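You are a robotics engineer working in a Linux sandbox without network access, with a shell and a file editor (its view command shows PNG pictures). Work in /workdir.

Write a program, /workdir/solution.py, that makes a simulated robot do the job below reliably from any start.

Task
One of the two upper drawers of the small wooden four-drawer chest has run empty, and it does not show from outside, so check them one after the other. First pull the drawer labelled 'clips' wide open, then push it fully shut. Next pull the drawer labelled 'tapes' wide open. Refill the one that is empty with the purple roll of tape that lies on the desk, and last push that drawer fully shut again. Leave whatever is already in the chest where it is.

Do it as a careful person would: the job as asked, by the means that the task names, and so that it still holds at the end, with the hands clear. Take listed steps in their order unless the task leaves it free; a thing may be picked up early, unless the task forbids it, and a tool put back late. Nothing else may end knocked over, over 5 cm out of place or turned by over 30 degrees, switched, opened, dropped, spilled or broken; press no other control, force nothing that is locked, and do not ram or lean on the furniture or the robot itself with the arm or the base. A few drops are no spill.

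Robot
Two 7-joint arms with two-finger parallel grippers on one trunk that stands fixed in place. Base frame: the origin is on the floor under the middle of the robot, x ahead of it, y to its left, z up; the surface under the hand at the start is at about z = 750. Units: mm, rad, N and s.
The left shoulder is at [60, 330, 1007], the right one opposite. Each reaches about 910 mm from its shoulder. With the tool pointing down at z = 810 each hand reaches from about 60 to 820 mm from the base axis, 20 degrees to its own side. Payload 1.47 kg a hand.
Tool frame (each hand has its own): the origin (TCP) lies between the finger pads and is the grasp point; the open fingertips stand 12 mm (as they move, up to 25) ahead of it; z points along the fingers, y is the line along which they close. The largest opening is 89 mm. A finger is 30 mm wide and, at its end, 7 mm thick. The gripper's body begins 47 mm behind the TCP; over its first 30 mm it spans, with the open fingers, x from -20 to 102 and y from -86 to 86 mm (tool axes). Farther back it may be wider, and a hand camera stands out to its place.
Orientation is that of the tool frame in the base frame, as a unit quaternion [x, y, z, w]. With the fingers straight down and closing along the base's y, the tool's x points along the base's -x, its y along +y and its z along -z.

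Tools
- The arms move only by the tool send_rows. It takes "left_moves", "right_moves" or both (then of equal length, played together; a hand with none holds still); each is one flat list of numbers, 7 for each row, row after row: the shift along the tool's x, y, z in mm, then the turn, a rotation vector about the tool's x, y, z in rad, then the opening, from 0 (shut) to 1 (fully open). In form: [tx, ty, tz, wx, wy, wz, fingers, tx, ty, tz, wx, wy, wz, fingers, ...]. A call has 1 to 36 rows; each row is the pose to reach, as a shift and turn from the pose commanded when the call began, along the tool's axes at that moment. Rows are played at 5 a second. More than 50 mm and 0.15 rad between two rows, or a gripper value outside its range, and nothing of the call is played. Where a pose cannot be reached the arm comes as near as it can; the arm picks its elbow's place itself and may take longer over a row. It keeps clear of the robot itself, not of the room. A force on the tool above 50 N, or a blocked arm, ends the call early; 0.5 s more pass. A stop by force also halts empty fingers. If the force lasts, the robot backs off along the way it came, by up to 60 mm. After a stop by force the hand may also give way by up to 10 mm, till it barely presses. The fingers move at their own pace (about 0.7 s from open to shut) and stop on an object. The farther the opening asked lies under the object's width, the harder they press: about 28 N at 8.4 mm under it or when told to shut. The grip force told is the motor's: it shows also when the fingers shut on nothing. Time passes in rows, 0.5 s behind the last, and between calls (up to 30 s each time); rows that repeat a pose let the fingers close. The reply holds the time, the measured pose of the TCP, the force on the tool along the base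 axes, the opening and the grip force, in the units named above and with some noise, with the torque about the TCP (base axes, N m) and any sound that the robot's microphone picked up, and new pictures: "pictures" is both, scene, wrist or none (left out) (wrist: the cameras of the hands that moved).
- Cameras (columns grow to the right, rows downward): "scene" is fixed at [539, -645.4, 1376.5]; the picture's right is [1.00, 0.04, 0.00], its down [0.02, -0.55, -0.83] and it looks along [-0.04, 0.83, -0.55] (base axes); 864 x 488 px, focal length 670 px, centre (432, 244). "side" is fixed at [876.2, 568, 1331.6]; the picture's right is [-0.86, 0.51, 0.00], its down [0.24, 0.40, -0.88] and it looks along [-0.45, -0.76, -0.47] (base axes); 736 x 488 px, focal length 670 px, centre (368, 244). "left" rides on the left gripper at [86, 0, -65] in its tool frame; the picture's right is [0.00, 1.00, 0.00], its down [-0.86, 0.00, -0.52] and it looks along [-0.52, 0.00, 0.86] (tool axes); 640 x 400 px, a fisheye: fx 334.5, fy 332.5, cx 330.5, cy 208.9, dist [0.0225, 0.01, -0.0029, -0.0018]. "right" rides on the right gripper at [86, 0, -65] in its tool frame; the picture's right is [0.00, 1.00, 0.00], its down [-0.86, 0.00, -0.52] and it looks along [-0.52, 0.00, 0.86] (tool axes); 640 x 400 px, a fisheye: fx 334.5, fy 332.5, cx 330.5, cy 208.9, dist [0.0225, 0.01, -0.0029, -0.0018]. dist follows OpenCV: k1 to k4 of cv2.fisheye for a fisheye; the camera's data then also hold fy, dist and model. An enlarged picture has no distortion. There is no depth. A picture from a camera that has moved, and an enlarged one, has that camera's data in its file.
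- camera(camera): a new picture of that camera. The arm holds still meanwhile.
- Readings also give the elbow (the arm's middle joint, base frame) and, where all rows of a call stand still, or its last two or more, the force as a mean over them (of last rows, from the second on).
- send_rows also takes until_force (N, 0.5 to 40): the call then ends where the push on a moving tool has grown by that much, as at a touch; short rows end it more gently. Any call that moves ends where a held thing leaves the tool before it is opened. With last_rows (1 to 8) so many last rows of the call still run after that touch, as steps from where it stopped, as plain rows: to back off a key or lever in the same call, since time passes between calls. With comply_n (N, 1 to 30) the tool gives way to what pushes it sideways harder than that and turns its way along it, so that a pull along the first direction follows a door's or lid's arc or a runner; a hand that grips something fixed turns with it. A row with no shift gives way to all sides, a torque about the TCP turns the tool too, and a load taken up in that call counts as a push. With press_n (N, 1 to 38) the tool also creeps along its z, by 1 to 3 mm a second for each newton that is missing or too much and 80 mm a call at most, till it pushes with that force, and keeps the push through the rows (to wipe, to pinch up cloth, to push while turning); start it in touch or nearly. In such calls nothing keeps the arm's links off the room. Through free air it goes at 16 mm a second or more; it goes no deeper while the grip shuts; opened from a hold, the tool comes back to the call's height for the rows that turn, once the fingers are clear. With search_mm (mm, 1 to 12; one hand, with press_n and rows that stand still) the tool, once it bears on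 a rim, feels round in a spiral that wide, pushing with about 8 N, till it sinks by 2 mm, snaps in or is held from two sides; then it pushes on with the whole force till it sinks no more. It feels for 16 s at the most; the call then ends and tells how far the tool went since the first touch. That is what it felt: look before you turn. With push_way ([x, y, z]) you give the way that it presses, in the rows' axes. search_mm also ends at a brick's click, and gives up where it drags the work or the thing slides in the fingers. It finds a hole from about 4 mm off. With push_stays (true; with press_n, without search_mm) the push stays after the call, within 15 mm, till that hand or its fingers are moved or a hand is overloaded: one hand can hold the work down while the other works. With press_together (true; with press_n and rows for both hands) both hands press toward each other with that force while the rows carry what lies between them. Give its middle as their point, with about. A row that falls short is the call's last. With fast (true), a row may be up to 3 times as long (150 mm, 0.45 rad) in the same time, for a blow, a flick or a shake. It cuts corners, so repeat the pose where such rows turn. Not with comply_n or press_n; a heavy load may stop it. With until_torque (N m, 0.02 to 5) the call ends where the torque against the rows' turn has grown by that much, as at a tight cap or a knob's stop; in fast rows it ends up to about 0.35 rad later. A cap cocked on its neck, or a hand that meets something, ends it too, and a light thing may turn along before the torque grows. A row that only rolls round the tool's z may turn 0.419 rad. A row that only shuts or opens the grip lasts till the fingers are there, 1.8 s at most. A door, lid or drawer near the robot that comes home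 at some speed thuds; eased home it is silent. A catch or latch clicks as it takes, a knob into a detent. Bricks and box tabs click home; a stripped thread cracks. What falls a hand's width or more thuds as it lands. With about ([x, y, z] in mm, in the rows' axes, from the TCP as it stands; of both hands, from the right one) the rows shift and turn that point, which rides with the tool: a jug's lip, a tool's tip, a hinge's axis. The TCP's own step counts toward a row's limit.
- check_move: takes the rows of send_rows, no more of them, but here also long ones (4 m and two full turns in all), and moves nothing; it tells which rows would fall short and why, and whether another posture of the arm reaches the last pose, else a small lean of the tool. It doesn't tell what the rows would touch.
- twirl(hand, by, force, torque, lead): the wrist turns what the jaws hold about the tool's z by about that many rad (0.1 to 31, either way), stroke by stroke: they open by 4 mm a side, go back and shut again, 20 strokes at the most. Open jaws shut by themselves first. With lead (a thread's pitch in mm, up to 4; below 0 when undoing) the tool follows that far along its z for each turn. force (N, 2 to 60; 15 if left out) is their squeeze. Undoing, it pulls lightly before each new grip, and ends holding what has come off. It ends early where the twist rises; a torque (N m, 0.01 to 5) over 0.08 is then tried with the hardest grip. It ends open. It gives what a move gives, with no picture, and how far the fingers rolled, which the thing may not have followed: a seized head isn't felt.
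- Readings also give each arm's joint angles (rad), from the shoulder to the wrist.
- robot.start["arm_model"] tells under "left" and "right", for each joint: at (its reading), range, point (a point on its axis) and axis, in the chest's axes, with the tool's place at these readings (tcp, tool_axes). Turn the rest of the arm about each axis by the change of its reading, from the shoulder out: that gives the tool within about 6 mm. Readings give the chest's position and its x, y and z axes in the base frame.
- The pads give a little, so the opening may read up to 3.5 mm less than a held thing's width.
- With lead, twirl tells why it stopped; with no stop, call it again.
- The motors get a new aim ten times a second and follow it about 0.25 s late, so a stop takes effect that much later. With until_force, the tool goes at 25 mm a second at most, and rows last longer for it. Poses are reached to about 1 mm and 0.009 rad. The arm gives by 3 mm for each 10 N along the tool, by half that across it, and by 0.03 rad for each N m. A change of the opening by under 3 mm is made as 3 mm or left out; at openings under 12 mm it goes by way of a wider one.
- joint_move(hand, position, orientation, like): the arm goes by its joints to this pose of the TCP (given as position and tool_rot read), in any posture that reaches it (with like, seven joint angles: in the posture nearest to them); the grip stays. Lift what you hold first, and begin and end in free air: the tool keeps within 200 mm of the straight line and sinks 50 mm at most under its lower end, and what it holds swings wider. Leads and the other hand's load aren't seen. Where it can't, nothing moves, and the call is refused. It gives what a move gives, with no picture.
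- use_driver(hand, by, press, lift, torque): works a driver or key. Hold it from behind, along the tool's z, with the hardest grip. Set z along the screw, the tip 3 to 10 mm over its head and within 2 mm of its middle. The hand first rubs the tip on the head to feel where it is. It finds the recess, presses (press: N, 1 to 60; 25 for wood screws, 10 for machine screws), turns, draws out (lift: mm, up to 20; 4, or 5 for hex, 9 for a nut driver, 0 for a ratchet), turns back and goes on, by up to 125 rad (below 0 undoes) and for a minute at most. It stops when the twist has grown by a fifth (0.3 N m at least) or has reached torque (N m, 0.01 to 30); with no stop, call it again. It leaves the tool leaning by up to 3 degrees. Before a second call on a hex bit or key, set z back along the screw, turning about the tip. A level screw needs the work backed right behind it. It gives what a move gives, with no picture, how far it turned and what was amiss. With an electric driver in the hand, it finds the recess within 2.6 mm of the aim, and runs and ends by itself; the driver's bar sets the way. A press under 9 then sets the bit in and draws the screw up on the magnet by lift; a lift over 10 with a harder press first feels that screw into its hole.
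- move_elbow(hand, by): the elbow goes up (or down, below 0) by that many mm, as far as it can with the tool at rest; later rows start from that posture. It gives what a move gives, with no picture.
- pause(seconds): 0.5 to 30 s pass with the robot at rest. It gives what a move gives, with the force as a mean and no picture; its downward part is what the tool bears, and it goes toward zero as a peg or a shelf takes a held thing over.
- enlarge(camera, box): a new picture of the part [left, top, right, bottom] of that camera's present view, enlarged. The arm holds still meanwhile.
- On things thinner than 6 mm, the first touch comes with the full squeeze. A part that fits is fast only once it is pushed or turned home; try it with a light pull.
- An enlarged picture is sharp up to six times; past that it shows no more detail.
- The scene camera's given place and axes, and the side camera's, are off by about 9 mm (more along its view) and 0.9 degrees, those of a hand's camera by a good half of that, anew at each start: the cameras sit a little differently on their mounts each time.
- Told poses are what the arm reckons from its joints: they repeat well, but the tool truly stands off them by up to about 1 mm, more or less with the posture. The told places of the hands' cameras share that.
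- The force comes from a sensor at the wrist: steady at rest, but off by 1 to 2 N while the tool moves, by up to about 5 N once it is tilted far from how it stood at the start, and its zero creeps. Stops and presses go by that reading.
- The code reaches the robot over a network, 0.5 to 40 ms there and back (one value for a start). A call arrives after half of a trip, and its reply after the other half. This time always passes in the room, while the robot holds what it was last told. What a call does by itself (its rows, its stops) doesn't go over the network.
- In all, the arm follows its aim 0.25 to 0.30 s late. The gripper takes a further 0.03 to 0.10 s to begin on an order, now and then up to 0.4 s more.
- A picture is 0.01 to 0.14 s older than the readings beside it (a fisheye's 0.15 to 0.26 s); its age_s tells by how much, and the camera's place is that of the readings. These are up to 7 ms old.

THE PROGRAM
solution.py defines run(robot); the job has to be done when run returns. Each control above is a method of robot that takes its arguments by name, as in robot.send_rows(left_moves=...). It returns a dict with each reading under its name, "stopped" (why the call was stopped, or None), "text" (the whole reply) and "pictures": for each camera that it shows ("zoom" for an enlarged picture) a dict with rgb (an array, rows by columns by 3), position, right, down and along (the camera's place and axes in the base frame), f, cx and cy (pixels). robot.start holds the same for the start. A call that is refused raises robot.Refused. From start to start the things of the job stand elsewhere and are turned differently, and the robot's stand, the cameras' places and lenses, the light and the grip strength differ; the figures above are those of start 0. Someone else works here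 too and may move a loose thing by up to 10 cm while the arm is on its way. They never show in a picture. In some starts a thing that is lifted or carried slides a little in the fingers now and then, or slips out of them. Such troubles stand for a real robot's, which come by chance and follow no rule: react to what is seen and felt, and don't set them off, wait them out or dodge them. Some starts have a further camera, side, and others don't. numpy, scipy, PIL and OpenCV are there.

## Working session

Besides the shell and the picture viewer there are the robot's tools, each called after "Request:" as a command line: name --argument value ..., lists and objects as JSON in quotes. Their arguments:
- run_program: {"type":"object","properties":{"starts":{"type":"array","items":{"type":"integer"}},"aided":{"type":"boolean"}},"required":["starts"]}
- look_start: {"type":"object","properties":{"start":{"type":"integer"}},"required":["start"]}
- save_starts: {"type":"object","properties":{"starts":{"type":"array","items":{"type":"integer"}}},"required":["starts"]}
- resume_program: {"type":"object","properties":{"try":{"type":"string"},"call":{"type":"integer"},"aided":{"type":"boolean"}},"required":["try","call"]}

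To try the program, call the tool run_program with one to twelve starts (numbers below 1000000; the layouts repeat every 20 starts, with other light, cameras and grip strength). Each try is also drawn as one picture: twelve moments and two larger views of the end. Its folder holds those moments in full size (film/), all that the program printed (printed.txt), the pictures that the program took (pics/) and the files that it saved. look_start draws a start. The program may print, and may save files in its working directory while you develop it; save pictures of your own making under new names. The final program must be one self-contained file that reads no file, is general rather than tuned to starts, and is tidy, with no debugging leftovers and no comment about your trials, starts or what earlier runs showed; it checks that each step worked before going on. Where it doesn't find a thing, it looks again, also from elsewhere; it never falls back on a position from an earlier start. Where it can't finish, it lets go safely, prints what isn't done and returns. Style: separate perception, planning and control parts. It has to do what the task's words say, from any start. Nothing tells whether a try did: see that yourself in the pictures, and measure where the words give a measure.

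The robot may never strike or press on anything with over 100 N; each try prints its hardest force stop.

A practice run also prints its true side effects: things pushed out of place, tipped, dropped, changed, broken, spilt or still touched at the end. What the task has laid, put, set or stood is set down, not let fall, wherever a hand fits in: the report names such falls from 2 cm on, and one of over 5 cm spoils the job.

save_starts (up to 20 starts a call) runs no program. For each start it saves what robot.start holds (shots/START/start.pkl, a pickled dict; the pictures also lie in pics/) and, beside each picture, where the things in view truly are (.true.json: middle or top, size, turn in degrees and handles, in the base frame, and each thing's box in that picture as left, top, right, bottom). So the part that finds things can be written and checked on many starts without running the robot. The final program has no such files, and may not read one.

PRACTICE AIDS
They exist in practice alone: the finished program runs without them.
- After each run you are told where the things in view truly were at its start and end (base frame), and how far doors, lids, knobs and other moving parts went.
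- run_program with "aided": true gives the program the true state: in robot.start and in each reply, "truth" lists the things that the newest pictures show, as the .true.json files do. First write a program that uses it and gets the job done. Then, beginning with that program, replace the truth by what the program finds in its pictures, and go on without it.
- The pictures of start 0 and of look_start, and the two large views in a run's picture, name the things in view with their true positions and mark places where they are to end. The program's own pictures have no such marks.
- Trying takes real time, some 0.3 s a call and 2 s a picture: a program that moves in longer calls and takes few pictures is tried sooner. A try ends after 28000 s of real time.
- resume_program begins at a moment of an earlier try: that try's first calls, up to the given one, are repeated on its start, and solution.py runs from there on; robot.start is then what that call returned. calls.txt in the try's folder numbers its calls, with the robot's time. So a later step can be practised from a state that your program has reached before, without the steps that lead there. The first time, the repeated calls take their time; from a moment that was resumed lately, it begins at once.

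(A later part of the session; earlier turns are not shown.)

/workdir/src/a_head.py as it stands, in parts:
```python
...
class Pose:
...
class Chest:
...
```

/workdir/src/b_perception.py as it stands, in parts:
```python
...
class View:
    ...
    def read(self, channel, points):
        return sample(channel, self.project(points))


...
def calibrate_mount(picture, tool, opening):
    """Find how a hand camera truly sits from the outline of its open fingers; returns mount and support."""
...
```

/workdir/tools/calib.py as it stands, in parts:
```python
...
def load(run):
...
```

```bash
cd /workdir; cut -c1-210 runs/008_start0/trace.txt
```

```text
> find_chest
  = calibrate_mount [-3.7  2.9 -0.6 -0.   0.  -0. ] 0.89
  = calibrate_mount [-0.7 -1.6  3.7 -0.  -0.  -0. ] 0.82
  = search_chest Chest[ 703. -103.  750.] yaw0.0 [0. 0.] 0.88
  = search_chest Chest[ 700. -106.  750.] yaw0.0 [0. 0.] 0.72
> inspect_chest
    #2 t5.3 send l [ 360.6  329.2 1090.5] w 89.0 F [ 0.1  0.  -0.1] [ 0.4 -0.6 -0.3  2.2 -0.1  1.5 -2.4] 
    #4 t8.1 send r [ 654.4 -103.   885. ] w 89.0 F [ 0.2 -0.1 -0.2] [ 0.9  0.5 -0.6  1.9  0.2  0.5 -2.8] 
    #6 camera right [("'clips", 0.0, [751.0, -139.0, 817.0]), ("'tapes", 0.0, [751.0, -70.0, 817.0]), ('plum w', 0, [445.0, 101.0, 758.0]), ('small ', 0, [761.0, -105.0, 799.0])]
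  = calibrate_mount [-0.7 -1.5  4.2 -0.  -0.  -0. ] 0.77
  = refine_chest Chest[ 703.3 -104.5  747.9] yaw-0.1 [0. 0.] 0.93
  = inspect_chest View
> read_labels
    #7 enlarge right [("'clips", 0.0, [751.0, -139.0, 817.0]), ("'tapes", 0.0, [751.0, -70.0, 817.0]), ('plum w', 0, [445.0, 101.0, 758.0]), ('small ', 0, [761.0, -105.0, 799.0])]
  = read_labels {'clips': 0, 'tapes': 1}
> clear_the_way
  = search_roll Roll[440.  104.  755.4] tilt0 0.66
  = search_roll Roll[446.  104.  755.4] tilt0 0.61
  = search_roll Roll[444.  100.  755.4] tilt0 0.67
  = search_roll Roll[452.  110.  755.4] tilt0 0.70
> check_drawer
> pull_open
    #9 t11.6 send r [ 651.2 -138.6  822.9] w 30.7 F [ 0.2 -0.1  0.2] [ 0.7  0.5 -0.4  2.   0.   0.2 -2.8] 
    #10 t13.2 send r [ 676.3 -139.6  822.9] w 30.7 F [ 0.   0.2 -0.3] [ 0.6  0.6 -0.3  1.9  0.   0.3 -2.8] 
    #11 t14.2 send r [ 676.2 -139.6  822.9] w 12.8 F [-0.1  0.   0. ] [ 0.6  0.6 -0.3  1.9  0.   0.3 -2.8] 
    #12 t18.4 send r [ 585.8 -139.2  822.9] w 12.8 F [ 0.8  0.5 -0.2] [ 0.8  0.4 -0.4  2.2 -0.1  0.2 -2.6] 
    #13 t19.4 send r [ 585.7 -139.2  822.9] w 30.4 F [ 0.   0.  -0.2] [ 0.8  0.4 -0.4  2.2 -0.1  0.2 -2.6] 
    #14 t20.3 send r [ 567.3 -138.8  828.3] w 30.4 F [0.1 0.  0. ] [ 0.9  0.3 -0.5  2.3 -0.2  0.2 -2.5] 
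> inspect_chest
    #16 t22.1 send r [ 669.7 -138.7  938.4] w 89.0 F [ 0.   0.  -0.2] [ 0.7  0.5 -0.4  1.6  0.2  0.9 -2.9] 
    #18 camera right [("'clips", 90.0, [661.0, -140.0, 817.0]), ("'tapes", 0.0, [751.0, -71.0, 817.0]), ('plum w', 0, [445.0, 101.0, 758.0]), ('small ', 0, [760.0, -105.0, 799.0])]
  = calibrate_mount [-0.7 -1.4  3.8 -0.  -0.  -0. ] 0.73
  = refine_chest Chest[ 703.3 -103.8  746. ] yaw0.7 [92.3  0. ] 0.97
  = inspect_chest View
  = pull_open View
  = filled_share 0.22
> push_shut
    #20 t25.6 send r [ 560.5 -140.3  820.4] w 0.0 F [ 0.   0.2 -0.1] [ 0.9  0.3 -0.5  2.3 -0.2  0.1 -2.6] 
    #21 t29.8 send r [ 660.5 -139.3  820.8] w 0.0 F [ 0.  -0.1  0. ] [ 0.6  0.5 -0.3  2.  -0.   0.3 -2.7] 
    #22 t32.2 send r [ 667.3 -138.8  820.9] w 0.0 F [-1.8 -0.5  0. ] [ 0.6  0.5 -0.3  1.9 -0.   0.3 -2.7] 
    #23 t33.2 send r [ 649.6 -139.4  827.3] w 0.0 F [ 0.   0.4 -0.2] [ 0.6  0.5 -0.3  2.  -0.1  0.3 -2.7] 
> inspect_chest
    #25 t35.2 send r [ 654.2 -105.3  881.7] w 89.0 F [-0.1 -0.1  0.3] [ 0.7  0.4 -0.3  1.9 -0.1  0.5 -2.7] 
    #27 camera right [("'clips", -0.0, [754.0, -140.0, 817.0]), ("'tapes", 0.0, [753.0, -71.0, 817.0]), ('plum w', 0, [445.0, 101.0, 758.0]), ('small ', 0, [763.0, -105.0, 799.0])]
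  = calibrate_mount [-1.  -1.4  4.1 -0.  -0.  -0. ] 0.81
  = refine_chest Chest[ 704.8 -105.4  748.3] yaw0.8 [0. 0.] 0.94
  = inspect_chest View
> check_drawer
> pull_open
    #29 t39.3 send r [652.4 -71.3 823.4] w 30.7 F [ 0.1 -0.1 -0.2] [ 0.7  0.6 -0.3  1.9 -0.1  0.3 -2.6] 
    #30 t40.9 send r [677.9 -70.6 823.4] w 30.7 F [ 0.   0.2 -0.2] [ 0.7  0.6 -0.3  1.8 -0.   0.4 -2.6] 
    #31 t42.1 send r [677.8 -71.1 823.1] w 12.8 F [-0.3 -0.6  0. ] [ 0.7  0.6 -0.3  1.8 -0.   0.4 -2.6] 
    #32 t46.3 send r [587.4 -72.8 823.1] w 12.8 F [ 1.5  0.2 -0.3] [ 0.9  0.4 -0.4  2.1 -0.1  0.2 -2.5] 
    #33 t47.5 send r [586.8 -72.4 823.3] w 30.4 F [ 0.2  0.1 -0.2] [ 0.9  0.4 -0.4  2.1 -0.1  0.2 -2.5] 
    #34 t48.5 send r [568.5 -72.7 829.5] w 30.4 F [ 0.  -0.3 -0.1] [ 1.   0.4 -0.5  2.2 -0.2  0.2 -2.4] 
> inspect_chest
    #36 t50.2 send r [670.8 -71.  938.8] w 89.0 F [0.  0.  0.1] [ 0.7  0.6 -0.4  1.4  0.1  1.  -2.8] 
    #38 camera right [("'clips", 0.1, [754.0, -140.0, 817.0]), ("'tapes", 90.0, [663.0, -72.0, 817.0]), ('plum w', 0, [445.0, 101.0, 758.0]), ('small ', 0, [763.0, -105.0, 799.0])]
  = calibrate_mount [-1.  -1.9  4.1 -0.  -0.   0. ] 0.85
  = refine_chest Chest[ 706.3 -105.9  745.7] yaw0.6 [ 0.  92.3] 0.97
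  = inspect_chest View
  = pull_open View
  = filled_share 0.00
> refill
> locate_roll
    #40 t54.1 send r [424.7  93.6 885.9] w 89.0 F [ 0.1 -0.4 -0.1] [ 1.   0.4 -0.1  1.8  0.1  1.  -2.9] 
    #42 camera right [("'clips", 0.1, [754.0, -140.0, 817.0]), ("'tapes", 90.0, [663.0, -72.0, 817.0]), ('plum w', 0, [445.0, 101.0, 758.0]), ('small ', 0, [763.0, -105.0, 799.0])]
  = calibrate_mount [-1.5 -1.7  3.5 -0.  -0.  -0. ] 0.84
  = search_roll Roll[448.  104.  753.2] tilt0 0.69
  = refine_roll Roll[443.4 101.2 760.8] tilt5 0.74
  = locate_roll Arm DeskMap
> bring_roll
> pick_roll
    #45 t58.8 send r [443.8 101.  884.3] w 65.9 F [-0.2 -0.2  0.1] [ 1.2  0.5 -0.4  1.7  0.2  1.  -1.4] 
    #46 t60.0 send r [443.8 101.1 804.2] w 65.9 F [-0.1  0.2  0. ] [ 1.1  0.6 -0.3  1.8  0.2  0.8 -1.5] 
    #48 camera right [("'clips", 0.1, [754.0, -140.0, 817.0]), ("'tapes", 90.0, [663.0, -72.0, 817.0]), ('plum w', 0, [445.0, 101.0, 758.0]), ('small ', 0, [763.0, -105.0, 799.0])]
  = refine_roll Roll[443.6 102.  759.1] tilt3 0.63
    #49 t62.8 send r [444.1 102.1 774.4] w 65.9 F [0.1 0.  0.4] [ 1.1  0.6 -0.3  1.8  0.3  0.8 -1.5] 
    #50 t64.6 send r [444.  102.1 774.4] w 42.2 F [ 0.  -0.1  0.1] [ 1.1  0.6 -0.3  1.8  0.3  0.8 -1.5] 
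    #51 t65.8 send r [444.2 101.9 809.6] w 42.2 F [0.2 0.3 0.2] [ 1.1  0.6 -0.4  1.8  0.3  0.8 -1.5] 
  = pick_roll Roll[ 0.  -0.  20.7] tilt0
> set_in_drawer
    #52 t69.7 send r [660.  -71.8 880.2] w 42.2 F [ 0.   0.2 -0.2] [ 0.7  0.8 -0.5  1.3  0.4  1.2 -1.4] 
> see_held
    #54 camera right [("'clips", 0.1, [754.0, -140.0, 817.0]), ("'tapes", 90.0, [663.0, -72.0, 817.0]), ('plum w', 1, [660.0, -73.0, 864.0]), ('small ', 0, [763.0, -105.0, 799.0])]
  = refine_roll Roll[658.6 -72.8 863.7] tilt4 0.45
  = see_held Roll[ 0.  -0.  20.7] tilt0 View
    #55 t73.4 send r [660.4 -72.  831. ] w 42.2 F [0.2 0.2 0.1] [ 0.7  0.8 -0.5  1.3  0.4  1.1 -1.4] 
> let_go
    #56 t74.4 send r [660.3 -71.9 831. ] w 47.4 F [0.1 0.1 0.2] [ 0.7  0.8 -0.5  1.3  0.4  1.1 -1.4] 
    #57 t75.8 send r [659.6 -71.9 881.1] w 47.4 F [ 0.2  0.5 -0.1] [ 0.7  0.8 -0.5  1.3  0.4  1.2 -1.4] 
  = bring_roll True
> roll_lies_in
> inspect_chest
    #59 t79.0 send r [672.6 -72.5 936.8] w 88.3 F [ 0.2  0.  -0.2] [ 0.6  0.6 -0.3  1.4  0.1  1.  -2.8] 
    #61 camera right [("'clips", 0.1, [754.0, -140.0, 817.0]), ("'tapes", 90.0, [663.0, -72.0, 817.0]), ('plum w', 0, [660.0, -73.0, 813.0]), ('small ', 0, [763.0, -105.0, 799.0])]
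  = calibrate_mount [-0.9 -1.5  4.5 -0.  -0.  -0. ] 0.89
  = refine_chest Chest[ 706.7 -106.1  745.6] yaw0.6 [ 0.  92.4] 0.99
  = inspect_chest View
  = search_roll Roll[664.  -72.  808.1] tilt0 0.66
  = refine_roll Roll[661.  -72.9 813.7] tilt7 0.54
  = roll_lies_in True
> push_shut
    #63 t82.5 send r [563.7 -72.6 821.3] w 0.0 F [0.  0.2 0.2] [ 0.9  0.4 -0.4  2.2 -0.3  0.2 -2.3] 
    #64 t86.7 send r [663.2 -71.6 820.9] w 0.0 F [ 0.  -0.1  0.1] [ 0.7  0.6 -0.3  1.8 -0.1  0.3 -2.6] 
    #65 t89.1 send r [670.3 -71.2 820.8] w 0.0 F [-1.4  0.3  0. ] [ 0.7  0.6 -0.3  1.8 -0.1  0.3 -2.6] 
    #66 t90.1 send r [652.1 -72.2 826.7] w 0.0 F [ 0.1 -0.2  0. ] [ 0.7  0.6 -0.3  1.9 -0.1  0.3 -2.5] 
> inspect_chest
    #68 t92.1 send r [ 657.7 -105.1  881.4] w 89.0 F [ 0.1  0.  -0.1] [ 0.6  0.4 -0.3  1.9 -0.1  0.5 -2.7] 
    #70 camera right [("'clips", 0.0, [757.0, -139.0, 817.0]), ("'tapes", -0.0, [757.0, -70.0, 817.0]), ('plum w', 0, [754.0, -71.0, 813.0]), ('small ', 0, [766.0, -105.0, 799.0])]
  = calibrate_mount [-0.6 -1.5  3.9 -0.  -0.  -0. ] 0.82
  = refine_chest Chest[ 709.1 -103.9  747.8] yaw-0.6 [0. 0.] 0.97
  = inspect_chest View
> withdraw
    #72 t98.2 send r [ 360.5 -330.2 1089.6] w 89.0 F [0.  0.2 0.1] [ 0.5 -0.6 -0.3  2.2 -0.2  1.5 -2.3] 
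```

View /workdir/runs/008_start0/film.png

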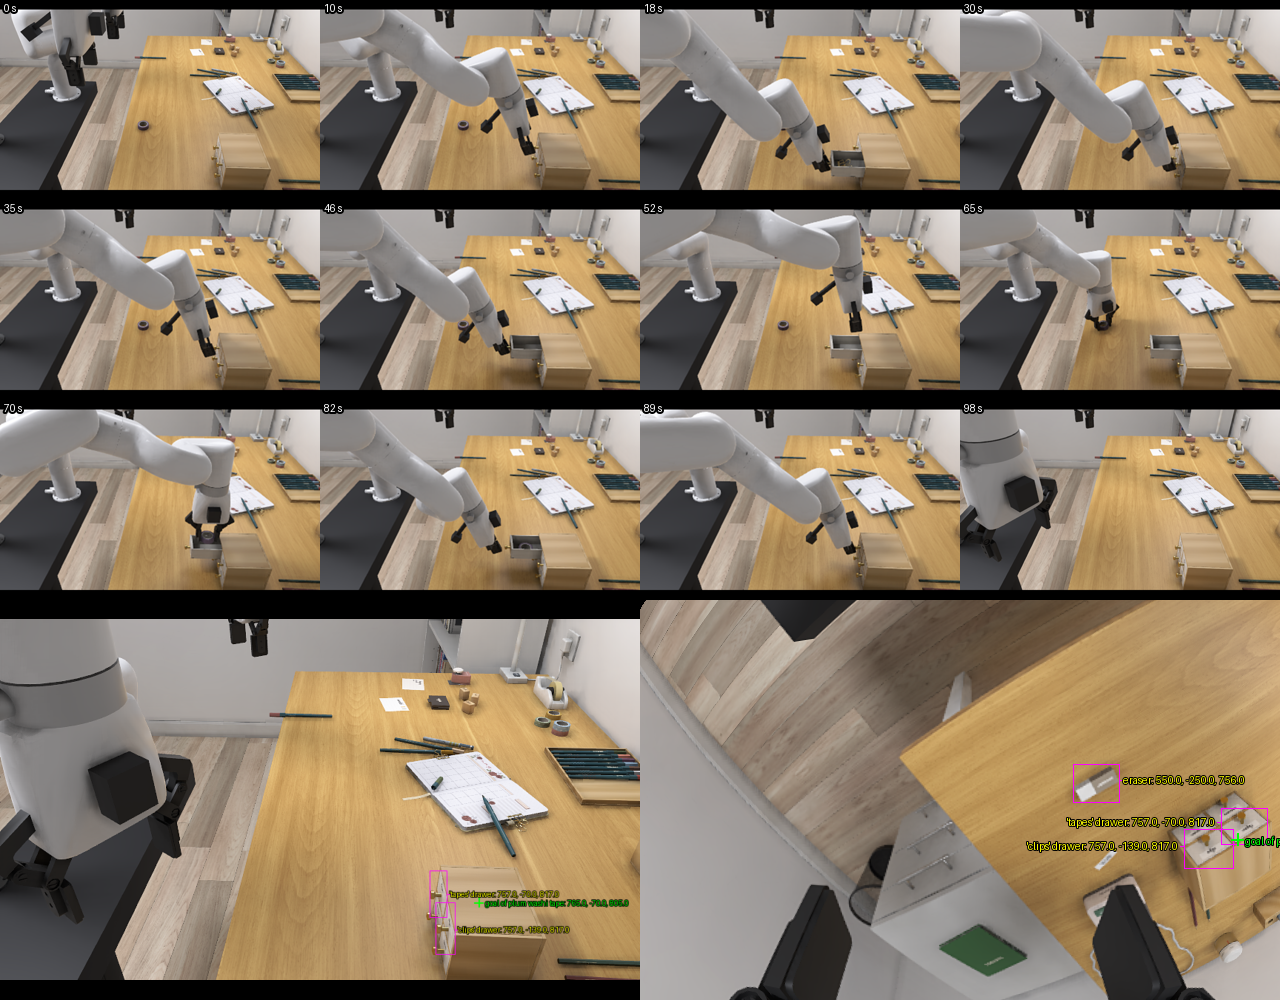

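Request:
run_program --starts '[3,9,12,14,18,7]' --aided true

```text
start 3: the program ran to its end; ended at 114 s after 91 calls; force stops 0; side effects: none; picture: runs/009_start3/film.png
truly, at the start (base frame, mm): 'clips' drawer middle [701.0, -90.0, 817.0], slid to 0.0 (shut 0.0, open 90.0); 'tapes' drawer middle [701.0, -21.0, 817.0], slid to 0.0 (shut 0.0, open 90.0); plum washi tape middle [557.0, -32.0, 758.0], turned -140.0 degrees; 'tapes' drawer top [709.0, -21.0, 805.0], turned -90.0 degrees; eraser middle [500.0, -200.0, 756.0], turned -90.0 degrees; misspelt label middle [645.0, -240.0, 750.0], turned -66.0 degrees; label printer's power key middle [716.0, -234.0, 788.0], slid to -0.0 (shut 0.0, open 2.0); print key middle [716.0, -282.0, 788.0], slid to -0.0 (shut 0.0, open 2.0)
truly, at the end (base frame, mm): 'clips' drawer middle [706.0, -90.0, 817.0], slid to 0.0 (shut 0.0, open 90.0); 'tapes' drawer middle [706.0, -21.0, 817.0], slid to -0.0 (shut 0.0, open 90.0); plum washi tape middle [702.0, -22.0, 813.0], turned -167.0 degrees; 'tapes' drawer top [713.0, -21.0, 805.0], turned -90.0 degrees; eraser middle [500.0, -200.0, 756.0], turned -90.0 degrees
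truly, parts that move: 'clips' drawer slides from 0 (shut) to 90 (open) mm: 0 at the start, 0 to 90 on the way, 0 at the end; 'tapes' drawer slides from 0 (shut) to 90 (open) mm: 0 at the start, 0 to 90 on the way, -0 at the end; label printer's power key slides from 0 (shut) to 2 (open) mm: -0 at the start, -0 to -0 on the way, -0 at the end; print key slides from 0 (shut) to 2 (open) mm: -0 at the start, -0 to -0 on the way, -0 at the end; 'spare' drawer slides from 0 (shut) to 90 (open) mm: 0 at the start, 0 to 0.1 on the way, 0.1 at the end; 'erasers' drawer slides from 0 (shut) to 90 (open) mm: 0 at the start, 0 to 0 on the way, 0 at the end; cassette flap turns from 0 (shut) to 110 (open) degrees: -0 at the start, -0 to -0 on the way, -0 at the end; binder clip lever turns from 0 (shut) to 68 (open) degrees: 31.4 at the start, 31.4 to 31.4 on the way, 31.4 at the end
Done.

start 9: the program ran to its end; ended at 212 s after 489 calls; force stops 0; side effects: none; picture: runs/009_start9/film.png
truly, at the start (base frame, mm): 'clips' drawer middle [701.0, -140.0, 817.0], slid to 0.0 (shut 0.0, open 90.0); 'tapes' drawer middle [701.0, -71.0, 817.0], slid to 0.0 (shut 0.0, open 90.0); plum washi tape middle [448.0, 284.0, 758.0], turned 52.0 degrees; 'tapes' drawer top [709.0, -71.0, 805.0], turned -90.0 degrees; eraser middle [500.0, -250.0, 756.0], turned -90.0 degrees; misspelt label middle [645.0, -290.0, 750.0], turned -66.0 degrees; small drawer chest middle [711.0, -105.0, 799.0], turned -90.0 degrees; 'spare' drawer middle [701.0, -140.0, 770.0], slid to 0.0 (shut 0.0, open 90.0); label printer's power key middle [716.0, -284.0, 788.0], slid to -0.0 (shut 0.0, open 2.0); 'erasers' drawer middle [701.0, -71.0, 770.0], slid to 0.0 (shut 0.0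, open 90.0); print key middle [716.0, -332.0, 788.0], slid to -0.0 (shut 0.0, open 2.0); label printer middle [760.0, -310.0, 768.0], turned -90.0 degrees
truly, at the end (base frame, mm): 'clips' drawer middle [703.0, -140.0, 817.0], slid to 0.0 (shut 0.0, open 90.0); 'tapes' drawer middle [703.0, -71.0, 817.0], slid to -0.0 (shut 0.0, open 90.0); plum washi tape middle [697.0, -71.0, 813.0], turned 32.0 degrees; 'tapes' drawer top [711.0, -71.0, 805.0], turned -90.0 degrees; eraser middle [500.0, -250.0, 756.0], turned -90.0 degrees; misspelt label middle [645.0, -290.0, 750.0], turned -66.0 degrees
truly, parts that move: 'clips' drawer slides from 0 (shut) to 90 (open) mm: 0 at the start, 0 to 90 on the way, 0 at the end; 'tapes' drawer slides from 0 (shut) to 90 (open) mm: 0 at the start, 0 to 90 on the way, -0 at the end; 'spare' drawer slides from 0 (shut) to 90 (open) mm: 0 at the start, 0 to 0.1 on the way, 0.1 at the end; label printer's power key slides from 0 (shut) to 2 (open) mm: -0 at the start, -0 to -0 on the way, -0 at the end; 'erasers' drawer slides from 0 (shut) to 90 (open) mm: 0 at the start, 0 to 0 on the way, 0 at the end; print key slides from 0 (shut) to 2 (open) mm: -0 at the start, -0 to -0 on the way, -0 at the end; cassette flap turns from 0 (shut) to 110 (open) degrees: -0 at the start, -0 to -0 on the way, -0 at the end; planner cover turns from 0 (shut) to 180 (open) degrees: 177.9 at the start, 177.9 to 177.9 on the way, 177.9 at the end
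Done.

start 12: the program ran to its end; ended at 257 s after 571 calls; force stops 0; side effects: none; picture: runs/009_start12/film.png
truly, at the start (base frame, mm): 'clips' drawer middle [701.0, -140.0, 817.0], slid to 0.0 (shut 0.0, open 90.0); 'tapes' drawer middle [701.0, -71.0, 817.0], slid to 0.0 (shut 0.0, open 90.0); plum washi tape middle [430.0, 303.0, 758.0], turned -115.0 degrees; 'tapes' drawer top [709.0, -71.0, 805.0], turned -90.0 degrees
truly, at the end (base frame, mm): 'clips' drawer middle [703.0, -140.0, 817.0], slid to 0.0 (shut 0.0, open 90.0); 'tapes' drawer middle [613.0, -71.0, 817.0], slid to 90.0 (shut 0.0, open 90.0); plum washi tape middle [369.0, 236.0, 758.0], turned -123.0 degrees; 'tapes' drawer top [620.0, -71.0, 805.0], turned -90.0 degrees; eraser middle [500.0, -250.0, 756.0], turned -90.0 degrees; misspelt label middle [645.0, -290.0, 750.0], turned -66.0 degrees
truly, parts that move: 'clips' drawer slides from 0 (shut) to 90 (open) mm: 0 at the start, 0 to 90 on the way, 0 at the end; 'tapes' drawer slides from 0 (shut) to 90 (open) mm: 0 at the start, 0 to 90 on the way, 90 at the end; 'erasers' drawer slides from 0 (shut) to 90 (open) mm: 0 at the start, 0 to 0 on the way, 0 at the end; 'spare' drawer slides from 0 (shut) to 90 (open) mm: 0 at the start, 0 to 0 on the way, 0 at the end; label printer's power key slides from 0 (shut) to 2 (open) mm: -0 at the start, -0 to -0 on the way, -0 at the end; print key slides from 0 (shut) to 2 (open) mm: -0 at the start, -0 to -0 on the way, -0 at the end; cassette flap turns from 0 (shut) to 110 (open) degrees: -0 at the start, -0 to -0 on the way, -0 at the end; binder clip lever turns from 0 (shut) to 67 (open) degrees: 32.9 at the start, -0 to 32.9 on the way,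 -0 at the end
Stopped: the roll doesn't get into the drawer. Not done: put the roll into the empty drawer; push that drawer shut.

start 14: the program ran to its end; ended at 115 s after 91 calls; force stops 0; side effects: none; picture: runs/009_start14/film.png
truly, at the start (base frame, mm): 'clips' drawer middle [751.0, -140.0, 817.0], slid to 0.0 (shut 0.0, open 90.0); 'tapes' drawer middle [751.0, -71.0, 817.0], slid to 0.0 (shut 0.0, open 90.0); plum washi tape middle [551.0, -54.0, 758.0], turned -159.0 degrees; 'tapes' drawer top [759.0, -71.0, 805.0], turned -90.0 degrees; eraser middle [550.0, -250.0, 756.0], turned -90.0 degrees
truly, at the end (base frame, mm): 'clips' drawer middle [755.0, -140.0, 817.0], slid to 0.0 (shut 0.0, open 90.0); 'tapes' drawer middle [755.0, -71.0, 817.0], slid to -0.0 (shut 0.0, open 90.0); plum washi tape middle [750.0, -73.0, 813.0], turned 168.0 degrees; 'tapes' drawer top [762.0, -71.0, 805.0], turned -90.0 degrees; eraser middle [550.0, -250.0, 756.0], turned -90.0 degrees
truly, parts that move: 'clips' drawer slides from 0 (shut) to 90 (open) mm: 0 at the start, 0 to 90 on the way, 0 at the end; 'tapes' drawer slides from 0 (shut) to 90 (open) mm: 0 at the start, 0 to 90 on the way, -0 at the end; 'spare' drawer slides from 0 (shut) to 90 (open) mm: 0 at the start, 0 to 0 on the way, 0 at the end; 'erasers' drawer slides from 0 (shut) to 90 (open) mm: 0 at the start, 0 to 0.1 on the way, 0.1 at the end; label printer's power key slides from 0 (shut) to 2 (open) mm: -0 at the start, -0 to -0 on the way, -0 at the end; print key slides from 0 (shut) to 2 (open) mm: -0 at the start, -0 to -0 on the way, -0 at the end; cassette flap turns from 0 (shut) to 110 (open) degrees: -0 at the start, -0 to -0 on the way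, -0 at the end; binder clip lever turns from 0 (shut) to 67 (open) degrees: -0 at the start, -0 to -0 on the way, -0 at the end
Done.

start 18: the program ran to its end; ended at 132 s after 100 calls; force stops 0; side effects: none; picture: runs/009_start18/film.png
truly, at the start (base frame, mm): 'clips' drawer middle [801.0, -89.0, 817.0], slid to 0.0 (shut 0.0, open 90.0); 'tapes' drawer middle [801.0, -20.0, 817.0], slid to 0.0 (shut 0.0, open 90.0); plum washi tape middle [620.0, 329.0, 758.0], turned -63.0 degrees
truly, at the end (base frame, mm): 'clips' drawer middle [804.0, -90.0, 817.0], slid to 0.2 (shut 0.0, open 90.0); 'tapes' drawer middle [804.0, -21.0, 817.0], slid to -0.0 (shut 0.0, open 90.0); plum washi tape middle [800.0, -21.0, 813.0], turned -88.0 degrees; eraser middle [600.0, -200.0, 756.0], turned -90.0 degrees
truly, parts that move: 'clips' drawer slides from 0 (shut) to 90 (open) mm: 0 at the start, 0 to 90 on the way, 0.2 at the end; 'tapes' drawer slides from 0 (shut) to 90 (open) mm: 0 at the start, 0 to 90 on the way, -0 at the end; 'spare' drawer slides from 0 (shut) to 90 (open) mm: 0 at the start, 0 to 0 on the way, 0 at the end; 'erasers' drawer slides from 0 (shut) to 90 (open) mm: 0 at the start, 0 to 0.2 on the way, 0.1 at the end; label printer's power key slides from 0 (shut) to 2 (open) mm: -0 at the start, -0 to -0 on the way, -0 at the end; print key slides from 0 (shut) to 2 (open) mm: -0 at the start, -0 to -0 on the way, -0 at the end; cassette flap turns from 0 (shut) to 110 (open) degrees: -0 at the start, -0 to -0 on the way, -0 at the end; binder clip lever turns from 0 (shut) to 68 (open) degrees: 31.4 at the start, 31.4 to 31.4 on the way, 31.4 at the end
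Done.

start 7: the program ran to its end; ended at 95 s after 72 calls; force stops 0; side effects: none; picture: runs/009_start7/film.png
truly, at the start (base frame, mm): 'clips' drawer middle [751.0, -139.0, 817.0], slid to 0.0 (shut 0.0, open 90.0); 'tapes' drawer middle [751.0, -70.0, 817.0], slid to 0.0 (shut 0.0, open 90.0); plum washi tape middle [402.0, 202.0, 758.0], turned 26.0 degrees; eraser middle [550.0, -250.0, 756.0], turned -90.0 degrees
truly, at the end (base frame, mm): 'clips' drawer middle [752.0, -140.0, 817.0], slid to 0.0 (shut 0.0, open 90.0); 'tapes' drawer middle [752.0, -71.0, 817.0], slid to 0.0 (shut 0.0, open 90.0); plum washi tape middle [748.0, -72.0, 813.0], turned -61.0 degrees; eraser middle [550.0, -250.0, 756.0], turned -90.0 degrees
truly, parts that move: 'clips' drawer slides from 0 (shut) to 90 (open) mm: 0 at the start, 0 to 90 on the way, 0 at the end; 'tapes' drawer slides from 0 (shut) to 90 (open) mm: 0 at the start, 0 to 90 on the way, 0 at the end; 'spare' drawer slides from 0 (shut) to 90 (open) mm: 0 at the start, 0 to 0 on the way, 0 at the end; 'erasers' drawer slides from 0 (shut) to 90 (open) mm: 0 at the start, 0 to 0 on the way, 0 at the end; label printer's power key slides from 0 (shut) to 2 (open) mm: -0 at the start, -0 to -0 on the way, -0 at the end; print key slides from 0 (shut) to 2 (open) mm: -0 at the start, -0 to -0 on the way, -0 at the end; cassette flap turns from 0 (shut) to 110 (open) degrees: -0 at the start, -0 to -0 on the way, -0 at the end; binder clip lever turns from 0 (shut) to 68 (open) degrees: 31.4 at the start, 31.4 to 31.4 on the way, 31.4 at the end
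Done.
```

```bash
cd /workdir; sed -n '/clear_the_way/,$p' runs/009_start12/trace.txt | grep -v calibrate | cut -c1-330 | head -42; echo; grep -c check runs/009_start9/trace.txt;  grep check runs/009_start9/trace.txt | head -5| cut -c1-260
```

```text
> clear_the_way
  = search_roll Roll[430. 314. 754.] tilt0 0.47
  = search_roll Roll[ 756. -266.  754.] tilt0 0.04
  = search_roll Roll[428. 304. 754.] tilt0 0.53
  = search_roll Roll[436. 318. 754.] tilt0 0.48
> locate_roll
    #9 t14.2 send r [ 360.2 -329.6 1090.3] w 88.8 F [0.1 0.  0.2] [-1.5 -1.2  0.7  2.1  0.7  1.9  2.9] 
    #11 t16.0 send l [397.7 297.6 884.6] w 88.8 F [0.3 0.2 0.1] [ 0.7 -0.4 -0.6  2.6 -0.3  0.9 -2.6] 
    #13 camera left [("'clips", 0.0, [701.0, -140.0, 817.0]), ("'tapes", 0.0, [701.0, -71.0, 817.0]), ('plum w', 0, [430.0, 303.0, 758.0])]
  = search_roll Roll[432. 304. 754.] tilt0 0.66
  = refine_roll Roll[428.8 302.8 759.5] tilt3 0.86
  = locate_roll Arm DeskMap
> move_roll_aside
> pick_roll
    #16 t19.6 send l [429.3 302.9 884.1] w 66.0 F [ 0.  -0.1  0. ] [ 0.6 -0.2 -0.5  2.5 -0.2  0.8 -2. ] 
    #17 t20.5 send l [428.7 303.2 804.9] w 66.0 F [ 0.5 -0.3  0.1] [ 0.6 -0.  -0.6  2.6 -0.   0.6 -2.1] 
    #19 camera left [("'clips", 0.0, [701.0, -140.0, 817.0]), ("'tapes", 0.0, [701.0, -71.0, 817.0]), ('plum w', 0, [367.0, 247.0, 758.0])]
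  = refine_roll Roll[426.7 300.3 751. ] tilt0 0.02
    #20 t22.4 send l [428.3 303.2 804.7] w 66.0 F [0.2 0.2 0.2] [ 0.6 -0.  -0.6  2.6 -0.   0.6 -2.1] 
    #21 t23.4 send l [428.5 302.9 884.8] w 66.0 F [0.  0.2 0.1] [ 0.6 -0.3 -0.5  2.5 -0.2  0.8 -2. ] 
  = move_roll_aside True
> locate_roll
    #23 t25.2 send l [398.6 296.  884. ] w 88.8 F [ 0.2  0.5 -0.4] [ 0.7 -0.4 -0.6  2.6 -0.3  0.9 -2.6] 
    #25 camera left [("'clips", 0.0, [701.0, -140.0, 817.0]), ("'tapes", 0.0, [701.0, -71.0, 817.0]), ('plum w', 0, [367.0, 247.0, 758.0])]
  = search_roll Roll[368. 246. 754.] tilt0 0.66
  = refine_roll Roll[366.5 246.7 760. ] tilt5 0.90
    #27 t28.5 send l [ 359.2  330.1 1090. ] w 88.8 F [ 0.  -0.1 -0.3] [ 0.6 -0.7 -0.4  2.2 -0.2  1.6 -2.3] 
    #29 t32.1 send r [345.4 223.8 883.6] w 88.8 F [ 0.3 -0.2  0.3] [-1.3 -1.5  1.4  1.4  1.5  1.8  2.9] 
    #31 camera right [("'clips", 0.0, [701.0, -140.0, 817.0]), ("'tapes", 0.0, [701.0, -71.0, 817.0]), ('plum w', 0, [367.0, 247.0, 758.0])]
  = search_roll Roll[370. 248. 754.] tilt0 0.67
  = refine_roll Roll[367.1 245.5 759.9] tilt7 0.74
  = locate_roll Arm DeskMap
> check_drawer
> pull_open
    #33 t37.1 send r [ 601.3 -140.4  821.6] w 30.7 F [ 0.2 -0.1  0.2] [-1.5 -1.6  1.5  2.1  1.8  1.3  2.7] 
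    #34 t38.6 send r [ 626.7 -140.2  821.6] w 30.7 F [-0.2 -0.3 -0.1] [-1.6 -1.6  1.5  2.   1.8  1.3  2.7] 
    #35 t40.0 send r [ 626.7 -140.   821.6] w 12.5 F [-0.2  0.5  0.1] [-1.6 -1.6  1.5  2.   1.8  1.3  2.7] 
    #36 t44.2 send r [ 535.3 -139.2  821.7] w 12.5 F [2.4 0.4 0.3] [-1.3 -1.6  1.5  2.3  1.8  1.3  2.7] 
    #37 t45.4 send r [ 535.  -140.2  821.7] w 30.5 F [ 0.3 -0.3  0.2] [-1.3 -1.6  1.5  2.3  1.8  1.3  2.7] 
    #38 t46.3 send r [ 517.1 -140.4  827. ] w 30.5 F [ 0.2 -0.4  0.2] [-1.2 -1.7  1.5  2.4  1.8  1.3  2.7] 
> inspect_chest
    #40 t47.9 send r [ 619.3 -139.9  937.5] w 88.3 F [0.6 0.1 0.1] [-1.8 -1.4  1.3  1.7  1.4  1.6  2.8] 

299
> check_drawer
> check_drawer
    #66 check right hand would fall short: row 2, 3, 4 (row 2: the arm would meet the other arm; short by 15.0 mm and 0.89 rad; another posture of the arm reaches the last pose)
    #67 check right hand would fall short: row 2, 3, 4 (row 2: the arm would meet the other arm; short by 15.0 mm and 0.89 rad; another posture of the arm reaches the last pose)
    #68 check right hand would fall short: row 2, 3, 4 (row 2: the arm would meet the other arm; short by 15.0 mm and 0.89 rad; another posture of the arm reaches the last pose)
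```

```bash
cd /workdir; grep -v -e calibrate -e '#.* check' runs/009_start9/trace.txt | sed -n '/clear_the_way/,$p' | cut -c1-150 | awk 'NR<14 || (NR>60 && NR<120)'; grep '#.* check' runs/009_start9/trace.txt | cut -c1-200 | awk 'NR%33==1'
```

```text
> clear_the_way
  = search_roll Roll[446. 298. 754.] tilt0 0.46
  = search_roll Roll[ 732. -294.  754.] tilt0 0.20
  = search_roll Roll[450. 288. 754.] tilt0 0.65
  = search_roll Roll[450. 282. 754.] tilt0 0.63
> locate_roll
    #9 t12.2 send r [ 359.3 -330.6 1089.9] w 88.8 F [-0.1  0.7 -0.2] [ 1.  -0.8 -0.6  2.2 -0.5  1.7 -2. ] 
    #11 t14.1 send l [419.2 282.3 883.7] w 88.8 F [0.3 0.1 0.3] [ 0.7 -0.3 -0.5  2.5 -0.2  0.8 -2.7] 
    #13 camera left [("'clips", 0.0, [701.0, -140.0, 817.0]), ("'tapes", 0.0, [701.0, -71.0, 817.0]), ('plum w', 0, [448.0, 284.0, 758.0])]
  = search_roll Roll[450. 286. 754.] tilt0 0.69
  = refine_roll Roll[447.3 284.6 760.1] tilt4 0.86
  = locate_roll Arm DeskMap
> move_roll_aside
> pull_open
    #52 t62.4 send r [599.4 -72.4 822.2] w 30.8 F [0.  0.8 0.1] [ 0.9  0.5 -0.5  2.1 -0.   0.2 -2.6] 
    #53 t64.7 send r [623.9 -71.  821.4] w 30.8 F [0.4 0.5 0.6] [ 0.9  0.5 -0.4  2.   0.   0.3 -2.6] 
    #54 t65.8 send r [623.9 -71.2 821.6] w 12.7 F [0.4 0.5 0.7] [ 0.9  0.5 -0.4  2.   0.   0.3 -2.6] 
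    #55 t70.0 send r [533.8 -71.8 821.6] w 12.7 F [ 1.2 -0.6  0.1] [ 1.2  0.4 -0.7  2.3 -0.1  0.2 -2.4] 
    #56 t70.9 send r [533.4 -71.9 821.7] w 30.4 F [ 0.5  0.5 -0.1] [ 1.2  0.4 -0.7  2.3 -0.1  0.2 -2.4] 
    #57 t71.8 send r [515.  -72.5 827.6] w 30.4 F [0.4 0.5 0.1] [ 1.3  0.3 -0.7  2.4 -0.2  0.2 -2.4] 
> inspect_chest
    #59 t73.5 send r [617.9 -71.2 937.5] w 88.8 F [0.  0.5 0.2] [ 1.   0.4 -0.6  1.7  0.2  0.9 -2.8] 
    #61 camera right [("'clips", 0.0, [702.0, -140.0, 817.0]), ("'tapes", 90.0, [611.0, -71.0, 817.0]), ('plum w', 0, [402.0, 240.0, 758.0]), ('small 
  = refine_chest Chest[ 652.7 -106.3  744.7] yaw-0.2 [ 0.  92.2] 0.97
  = inspect_chest View
  = pull_open View
  = filled_share 0.00
> refill
> locate_roll
    #63 t78.6 send r [380.2 218.1 884.8] w 88.8 F [-0.7  1.  -0.5] [ 1.3  0.7 -0.3  1.4  0.2  1.1 -3. ] 
    #65 camera right [("'clips", 0.0, [702.0, -140.0, 817.0]), ("'tapes", 90.0, [611.0, -71.0, 817.0]), ('plum w', 0, [402.0, 240.0, 758.0])]
  = search_roll Roll[404.  242.  752.2] tilt0 0.70
  = refine_roll Roll[400.8 238.3 759. ] tilt6 0.75
  = locate_roll Arm DeskMap
> bring_roll
  = bring_roll False
> move_roll_aside
> pick_roll
    #112 t81.8 send r [370.  205.3 880.6] w 65.9 F [0.1 0.5 0.1] [ 1.4  0.4 -0.4  1.9  0.1  0.5 -2.9] 
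    #113 t83.5 send r [388.3 225.5 804.5] w 65.9 F [0.  0.6 0.6] [ 1.2  0.6 -0.2  1.8  0.   0.4 -2.8] 
    #115 camera right [("'clips", 0.0, [702.0, -140.0, 817.0]), ("'tapes", 90.0, [611.0, -71.0, 817.0]), ('plum w', 0, [402.0, 240.0, 758.0])]
  = refine_roll Roll[401.9 240.1 756.3] tilt2 0.69
    #116 t86.4 send r [396.7 234.5 777.1] w 65.9 F [0.3 0.7 0.3] [ 1.2  0.7 -0.1  1.8 -0.1  0.4 -2.8] 
    #117 t88.1 send r [396.6 234.7 777.3] w 42.4 F [0.  0.3 0.3] [ 1.2  0.7 -0.1  1.8 -0.1  0.4 -2.8] 
    #118 t89.2 send r [396.3 234.2 811.7] w 42.4 F [ 0.   0.9 -0.2] [ 1.2  0.6 -0.1  1.8 -0.1  0.4 -2.8] 
  = pick_roll Roll[ 0.7  0.  25.7] tilt20
> set_on_desk
    #119 t90.0 send r [394.9 232.7 811.6] w 42.4 F [0.  0.2 0.2] [ 1.2  0.6 -0.1  1.8 -0.1  0.4 -2.8] 
> see_held
    #121 camera right [("'clips", 0.0, [702.0, -140.0, 817.0]), ("'tapes", 90.0, [611.0, -71.0, 817.0]), ('plum w', 0, [401.0, 238.0, 792.0])]
  = refine_roll Roll[401.2 239.9 790.2] tilt1 0.65
  = see_held Roll[-1.6  0.8 23.3] tilt19 View
    #122 t93.4 send r [395.3 231.4 777.2] w 42.4 F [0.2 0.5 1.2] [ 1.2  0.7 -0.1  1.8 -0.1  0.4 -2.8] stopped in row 1 (right hand): the force on the 
> let_go
    #123 t94.3 send r [395.2 231.2 776.9] w 46.8 F [0.  0.3 0.5] [ 1.2  0.7 -0.1  1.8 -0.1  0.4 -2.8] 
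    #124 t96.4 send r [394.4 230.8 879.6] w 46.8 F [0.1 0.4 0.2] [ 1.1  0.5 -0.1  1.8 -0.1  0.6 -2.8] 
  = move_roll_aside True
> locate_roll
    #126 t98.0 send r [377.4 217.9 882.1] w 88.8 F [-0.3  0.5  0.2] [ 1.1  0.6 -0.1  1.4  0.   1.1 -2.9] 
    #128 camera right [("'clips", 0.0, [702.0, -140.0, 817.0]), ("'tapes", 90.0, [611.0, -71.0, 817.0]), ('plum w', 0, [401.0, 236.0, 758.0])]
  = search_roll Roll[402.  238.  752.2] tilt0 0.69
  = refine_roll Roll[399.7 235.1 759.1] tilt6 0.78
  = locate_roll Arm DeskMap
> bring_roll
  = bring_roll False
> move_roll_aside
> pick_roll
    #175 t101.2 send r [366.4 202.5 879.7] w 65.9 F [-0.4  0.8 -0.2] [ 1.2  0.4 -0.1  1.9 -0.1  0.5 -2.7] 
    #176 t102.3 send r [386.1 222.1 804.7] w 65.9 F [0.  0.5 0.1] [ 1.2  0.6 -0.1  1.8 -0.1  0.4 -2.7] 
    #178 camera right [("'clips", 0.0, [702.0, -140.0, 817.0]), ("'tapes", 90.0, [611.0, -71.0, 817.0]), ('plum w', 0, [401.0, 236.0, 758.0])]
  = refine_roll Roll[400.6 236.7 756.1] tilt2 0.69
    #179 t105.1 send r [394.6 231.  775.9] w 65.9 F [0.1 0.7 0.1] [ 1.1  0.7 -0.1  1.8 -0.1  0.3 -2.7] 
    #66 check right hand would fall short: row 2, 3, 4 (row 2: the arm would meet the other arm; short by 15.0 mm and 0.89 rad; another posture of the arm reaches the last pose)
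    #99 check right hand would fall short: row 2, 3, 4 (row 2: the arm would meet the other arm; short by 15.0 mm and 0.89 rad; another posture of the arm reaches the last pose)
    #151 check right hand would fall short: row 2, 3, 4 (row 2: the arm would meet the other arm; short by 10.0 mm and 0.262 rad; another posture of the arm reaches the last pose)
    #203 check right hand would fall short: row 2, 3, 4 (row 2: the arm would meet the other arm; short by 7.0 mm and 0.297 rad; another posture of the arm reaches the last pose)
    #255 check right hand would fall short: row 2, 4 (row 2: the arm would meet the other arm; short by 2.0 mm and 0.122 rad; another posture of the arm reaches the last pose)
    #288 check right hand would fall short: row 2 (row 2: the arm would meet the other arm; short by 2.0 mm and 0.122 rad; another posture of the arm reaches the last pose)
    #328 check right hand would fall short: row 4 (row 4: the arm would meet the other arm; short by 16.0 mm and 0.0 rad; another posture of the arm reaches the last pose)
    #368 check right hand would fall short: row 2, 4 (row 2: the arm would meet the other arm; short by 1.0 mm and 0.122 rad; another posture of the arm reaches the last pose)
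    #408 check right hand would fall short: row 2, 4 (row 2: the arm would meet the other arm; short by 3.0 mm and 0.122 rad; another posture of the arm reaches the last pose)
```

```bash
cd /workdir; cat > tools/data.py <<'E'
import sys,pickle,glob,json,time
exec(open('src/a_head.py').read()+open('src/b_perception.py').read()+open('src/c_planning.py').read())
np.set_printoptions(suppress=True,linewidth=200,precision=2)
def tool(r,h): return Pose(np.array(r[h+'_position']),Rotation.from_quat(r[h+'_tool_rot']))
def tr(r,name,key='centre'):
    for t in r.get('truth',[]):
        if t['name']==name and key in t: return t
def true_chest(r):
    a,b=tr(r,"'clips' drawer"),tr(r,"'tapes' drawer")
    if a is None or b is None: return None
    ha=np.array(a['handles'][0])+[a['now'],0,0]; hb=np.array(b['handles'][0])+[b['now'],0,0]
    ca=np.array(a['centre'])+[a['now'],0,0]; cb=np.array(b['centre'])+[b['now'],0,0]
    o=((ha+hb)/2+[13,0,0]+(ca+cb)/2+[-50,0,0])/2; o[2]=750
    return Chest(o,0.0,(max(a['now'],0),max(b['now'],0)))
def shots(run):
    """yields dict(kind, side, picture, tool, width, reply, mount)"""
    L=pickle.load(open(f'{run}/log.pkl','rb')); last=L[0][2]; out=[]
    for h in ('left','right'): out.append(dict(kind='start',side=h,picture=last['pictures'][h],tool=tool(last,h),width=last[h+'_gripper_width'],reply=last,run=run))
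    cur=None
    for e in L[1:]:
        if e[0]=='fn':
            if cur is not None: cur['fns'].append(e[1:])
            continue
        if e[0] in('camera','enlarge'):
            h=e[1]['camera']
            if h in('left','right'):
                cur=dict(kind=e[0],side=h,picture=list(e[2]['pictures'].values())[0],tool=tool(last,h),width=last[h+'_gripper_width'],reply=e[2],fns=[],run=run); out.append(cur)
        elif 'time' in e[2] and 'left_position' in e[2]: last=e[2]; cur=None
    return out
E
cat > tools/c1.py <<'E'
exec(open('tools/data.py').read())
runs=sorted(glob.glob('runs/00[89]_*'))
D=[]
for run in runs:
    S=shots(run)
    for h in ('left','right'):
        ms=[(calibrate_mount(s['picture'],s['tool'],s['width'])) for s in S if s['side']==h and s['kind']!='enlarge' and s['width']>87][:8]
        M=np.array([m for m,_ in ms]); 
        print(run,h,len(ms),np.round([x for _,x in ms],2),M[:,:3].mean(0),M[:,:3].std(0),(M[:,3:].mean(0)*1000),(M[:,3:].std(0)*1000))
        for s in S:
            if s['side']==h: s['mount']=np.median(M,0)
    D+=S
pickle.dump([{k:(v if k!='tool' else (v.position,v.rotation)) for k,v in s.items()} for s in D],open('tools/D.pkl','wb'))
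E
python3 tools/c1.py
```

```text
runs/008_start0 left 1 [0.89] [-3.72  2.86 -0.6 ] [0. 0. 0.] [-0.97  0.03 -9.  ] [0. 0. 0.]
runs/008_start0 right 8 [0.82 0.77 0.73 0.81 0.85 0.84 0.89 0.82] [-0.89 -1.57  3.96] [0.27 0.14 0.29] [-0.9  -0.22 -0.74] [0.07 0.06 0.54]
runs/009_start12 left 3 [0.79 0.82 0.79] [ 4.38 -0.29 -4.82] [0.15 0.19 0.11] [-0.93 -0.29 -7.  ] [0.05 0.02 0.64]
runs/009_start12 right 8 [0.94 0.94 1.   0.94 0.94 0.9  1.   1.  ] [-0.23  0.53 -6.81] [0.29 0.23 0.17] [-0.5   0.13 -3.4 ] [0.07 0.08 0.42]
runs/009_start14 left 1 [0.79] [2.65 2.35 9.38] [0. 0. 0.] [-1.    0.77  1.97] [0. 0. 0.]
runs/009_start14 right 8 [0.92 0.81 0.87 0.87 0.77 0.92 0.87 0.9 ] [ 5.11  0.69 -6.06] [0.18 0.26 0.17] [ -0.67  -0.21 -14.57] [0.07 0.23 1.07]
runs/009_start18 left 3 [0.81 0.87 0.82] [-2.72  2.78 -3.11] [0.09 0.2  0.31] [-0.91  0.38 -5.63] [0.04 0.03 0.11]
runs/009_start18 right 8 [0.94 0.92 0.81 0.95 0.97 1.   0.94 0.89] [-2.98 -0.1   0.83] [0.13 0.21 0.24] [-0.55  0.73  7.74] [0.09 0.12 0.26]
runs/009_start3 left 1 [0.81] [-3.2  -3.38 -8.04] [0. 0. 0.] [-0.87 -0.29  4.66] [0. 0. 0.]
runs/009_start3 right 8 [0.98 0.98 0.95 0.87 0.98 1.   0.82 0.95] [-3.88  1.79 -9.67] [0.22 0.17 0.32] [-0.49 -0.04 -4.56] [0.14 0.17 0.44]
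runs/009_start7 left 1 [0.85] [-7.71 -2.31  7.31] [0. 0. 0.] [-0.73  0.49  2.36] [0. 0. 0.]
runs/009_start7 right 8 [0.9  0.85 0.82 0.87 0.85 0.9  0.9  0.89] [-2.48 -1.35 -9.47] [0.16 0.18 0.17] [-0.75 -0.46 -1.64] [0.04 0.07 1.31]
runs/009_start9 left 2 [0.92 0.98] [-5.23  2.71 -5.69] [0.01 0.11 0.18] [-0.63 -0.44 -4.2 ] [0.06 0.04 0.44]
runs/009_start9 right 8 [0.71 0.63 0.6  0.65 0.71 0.71 0.71 0.71] [-6.04 -3.16 10.85] [0.23 0.43 0.28] [-1.24  0.03 -1.59] [0.12 0.14 0.76]
```

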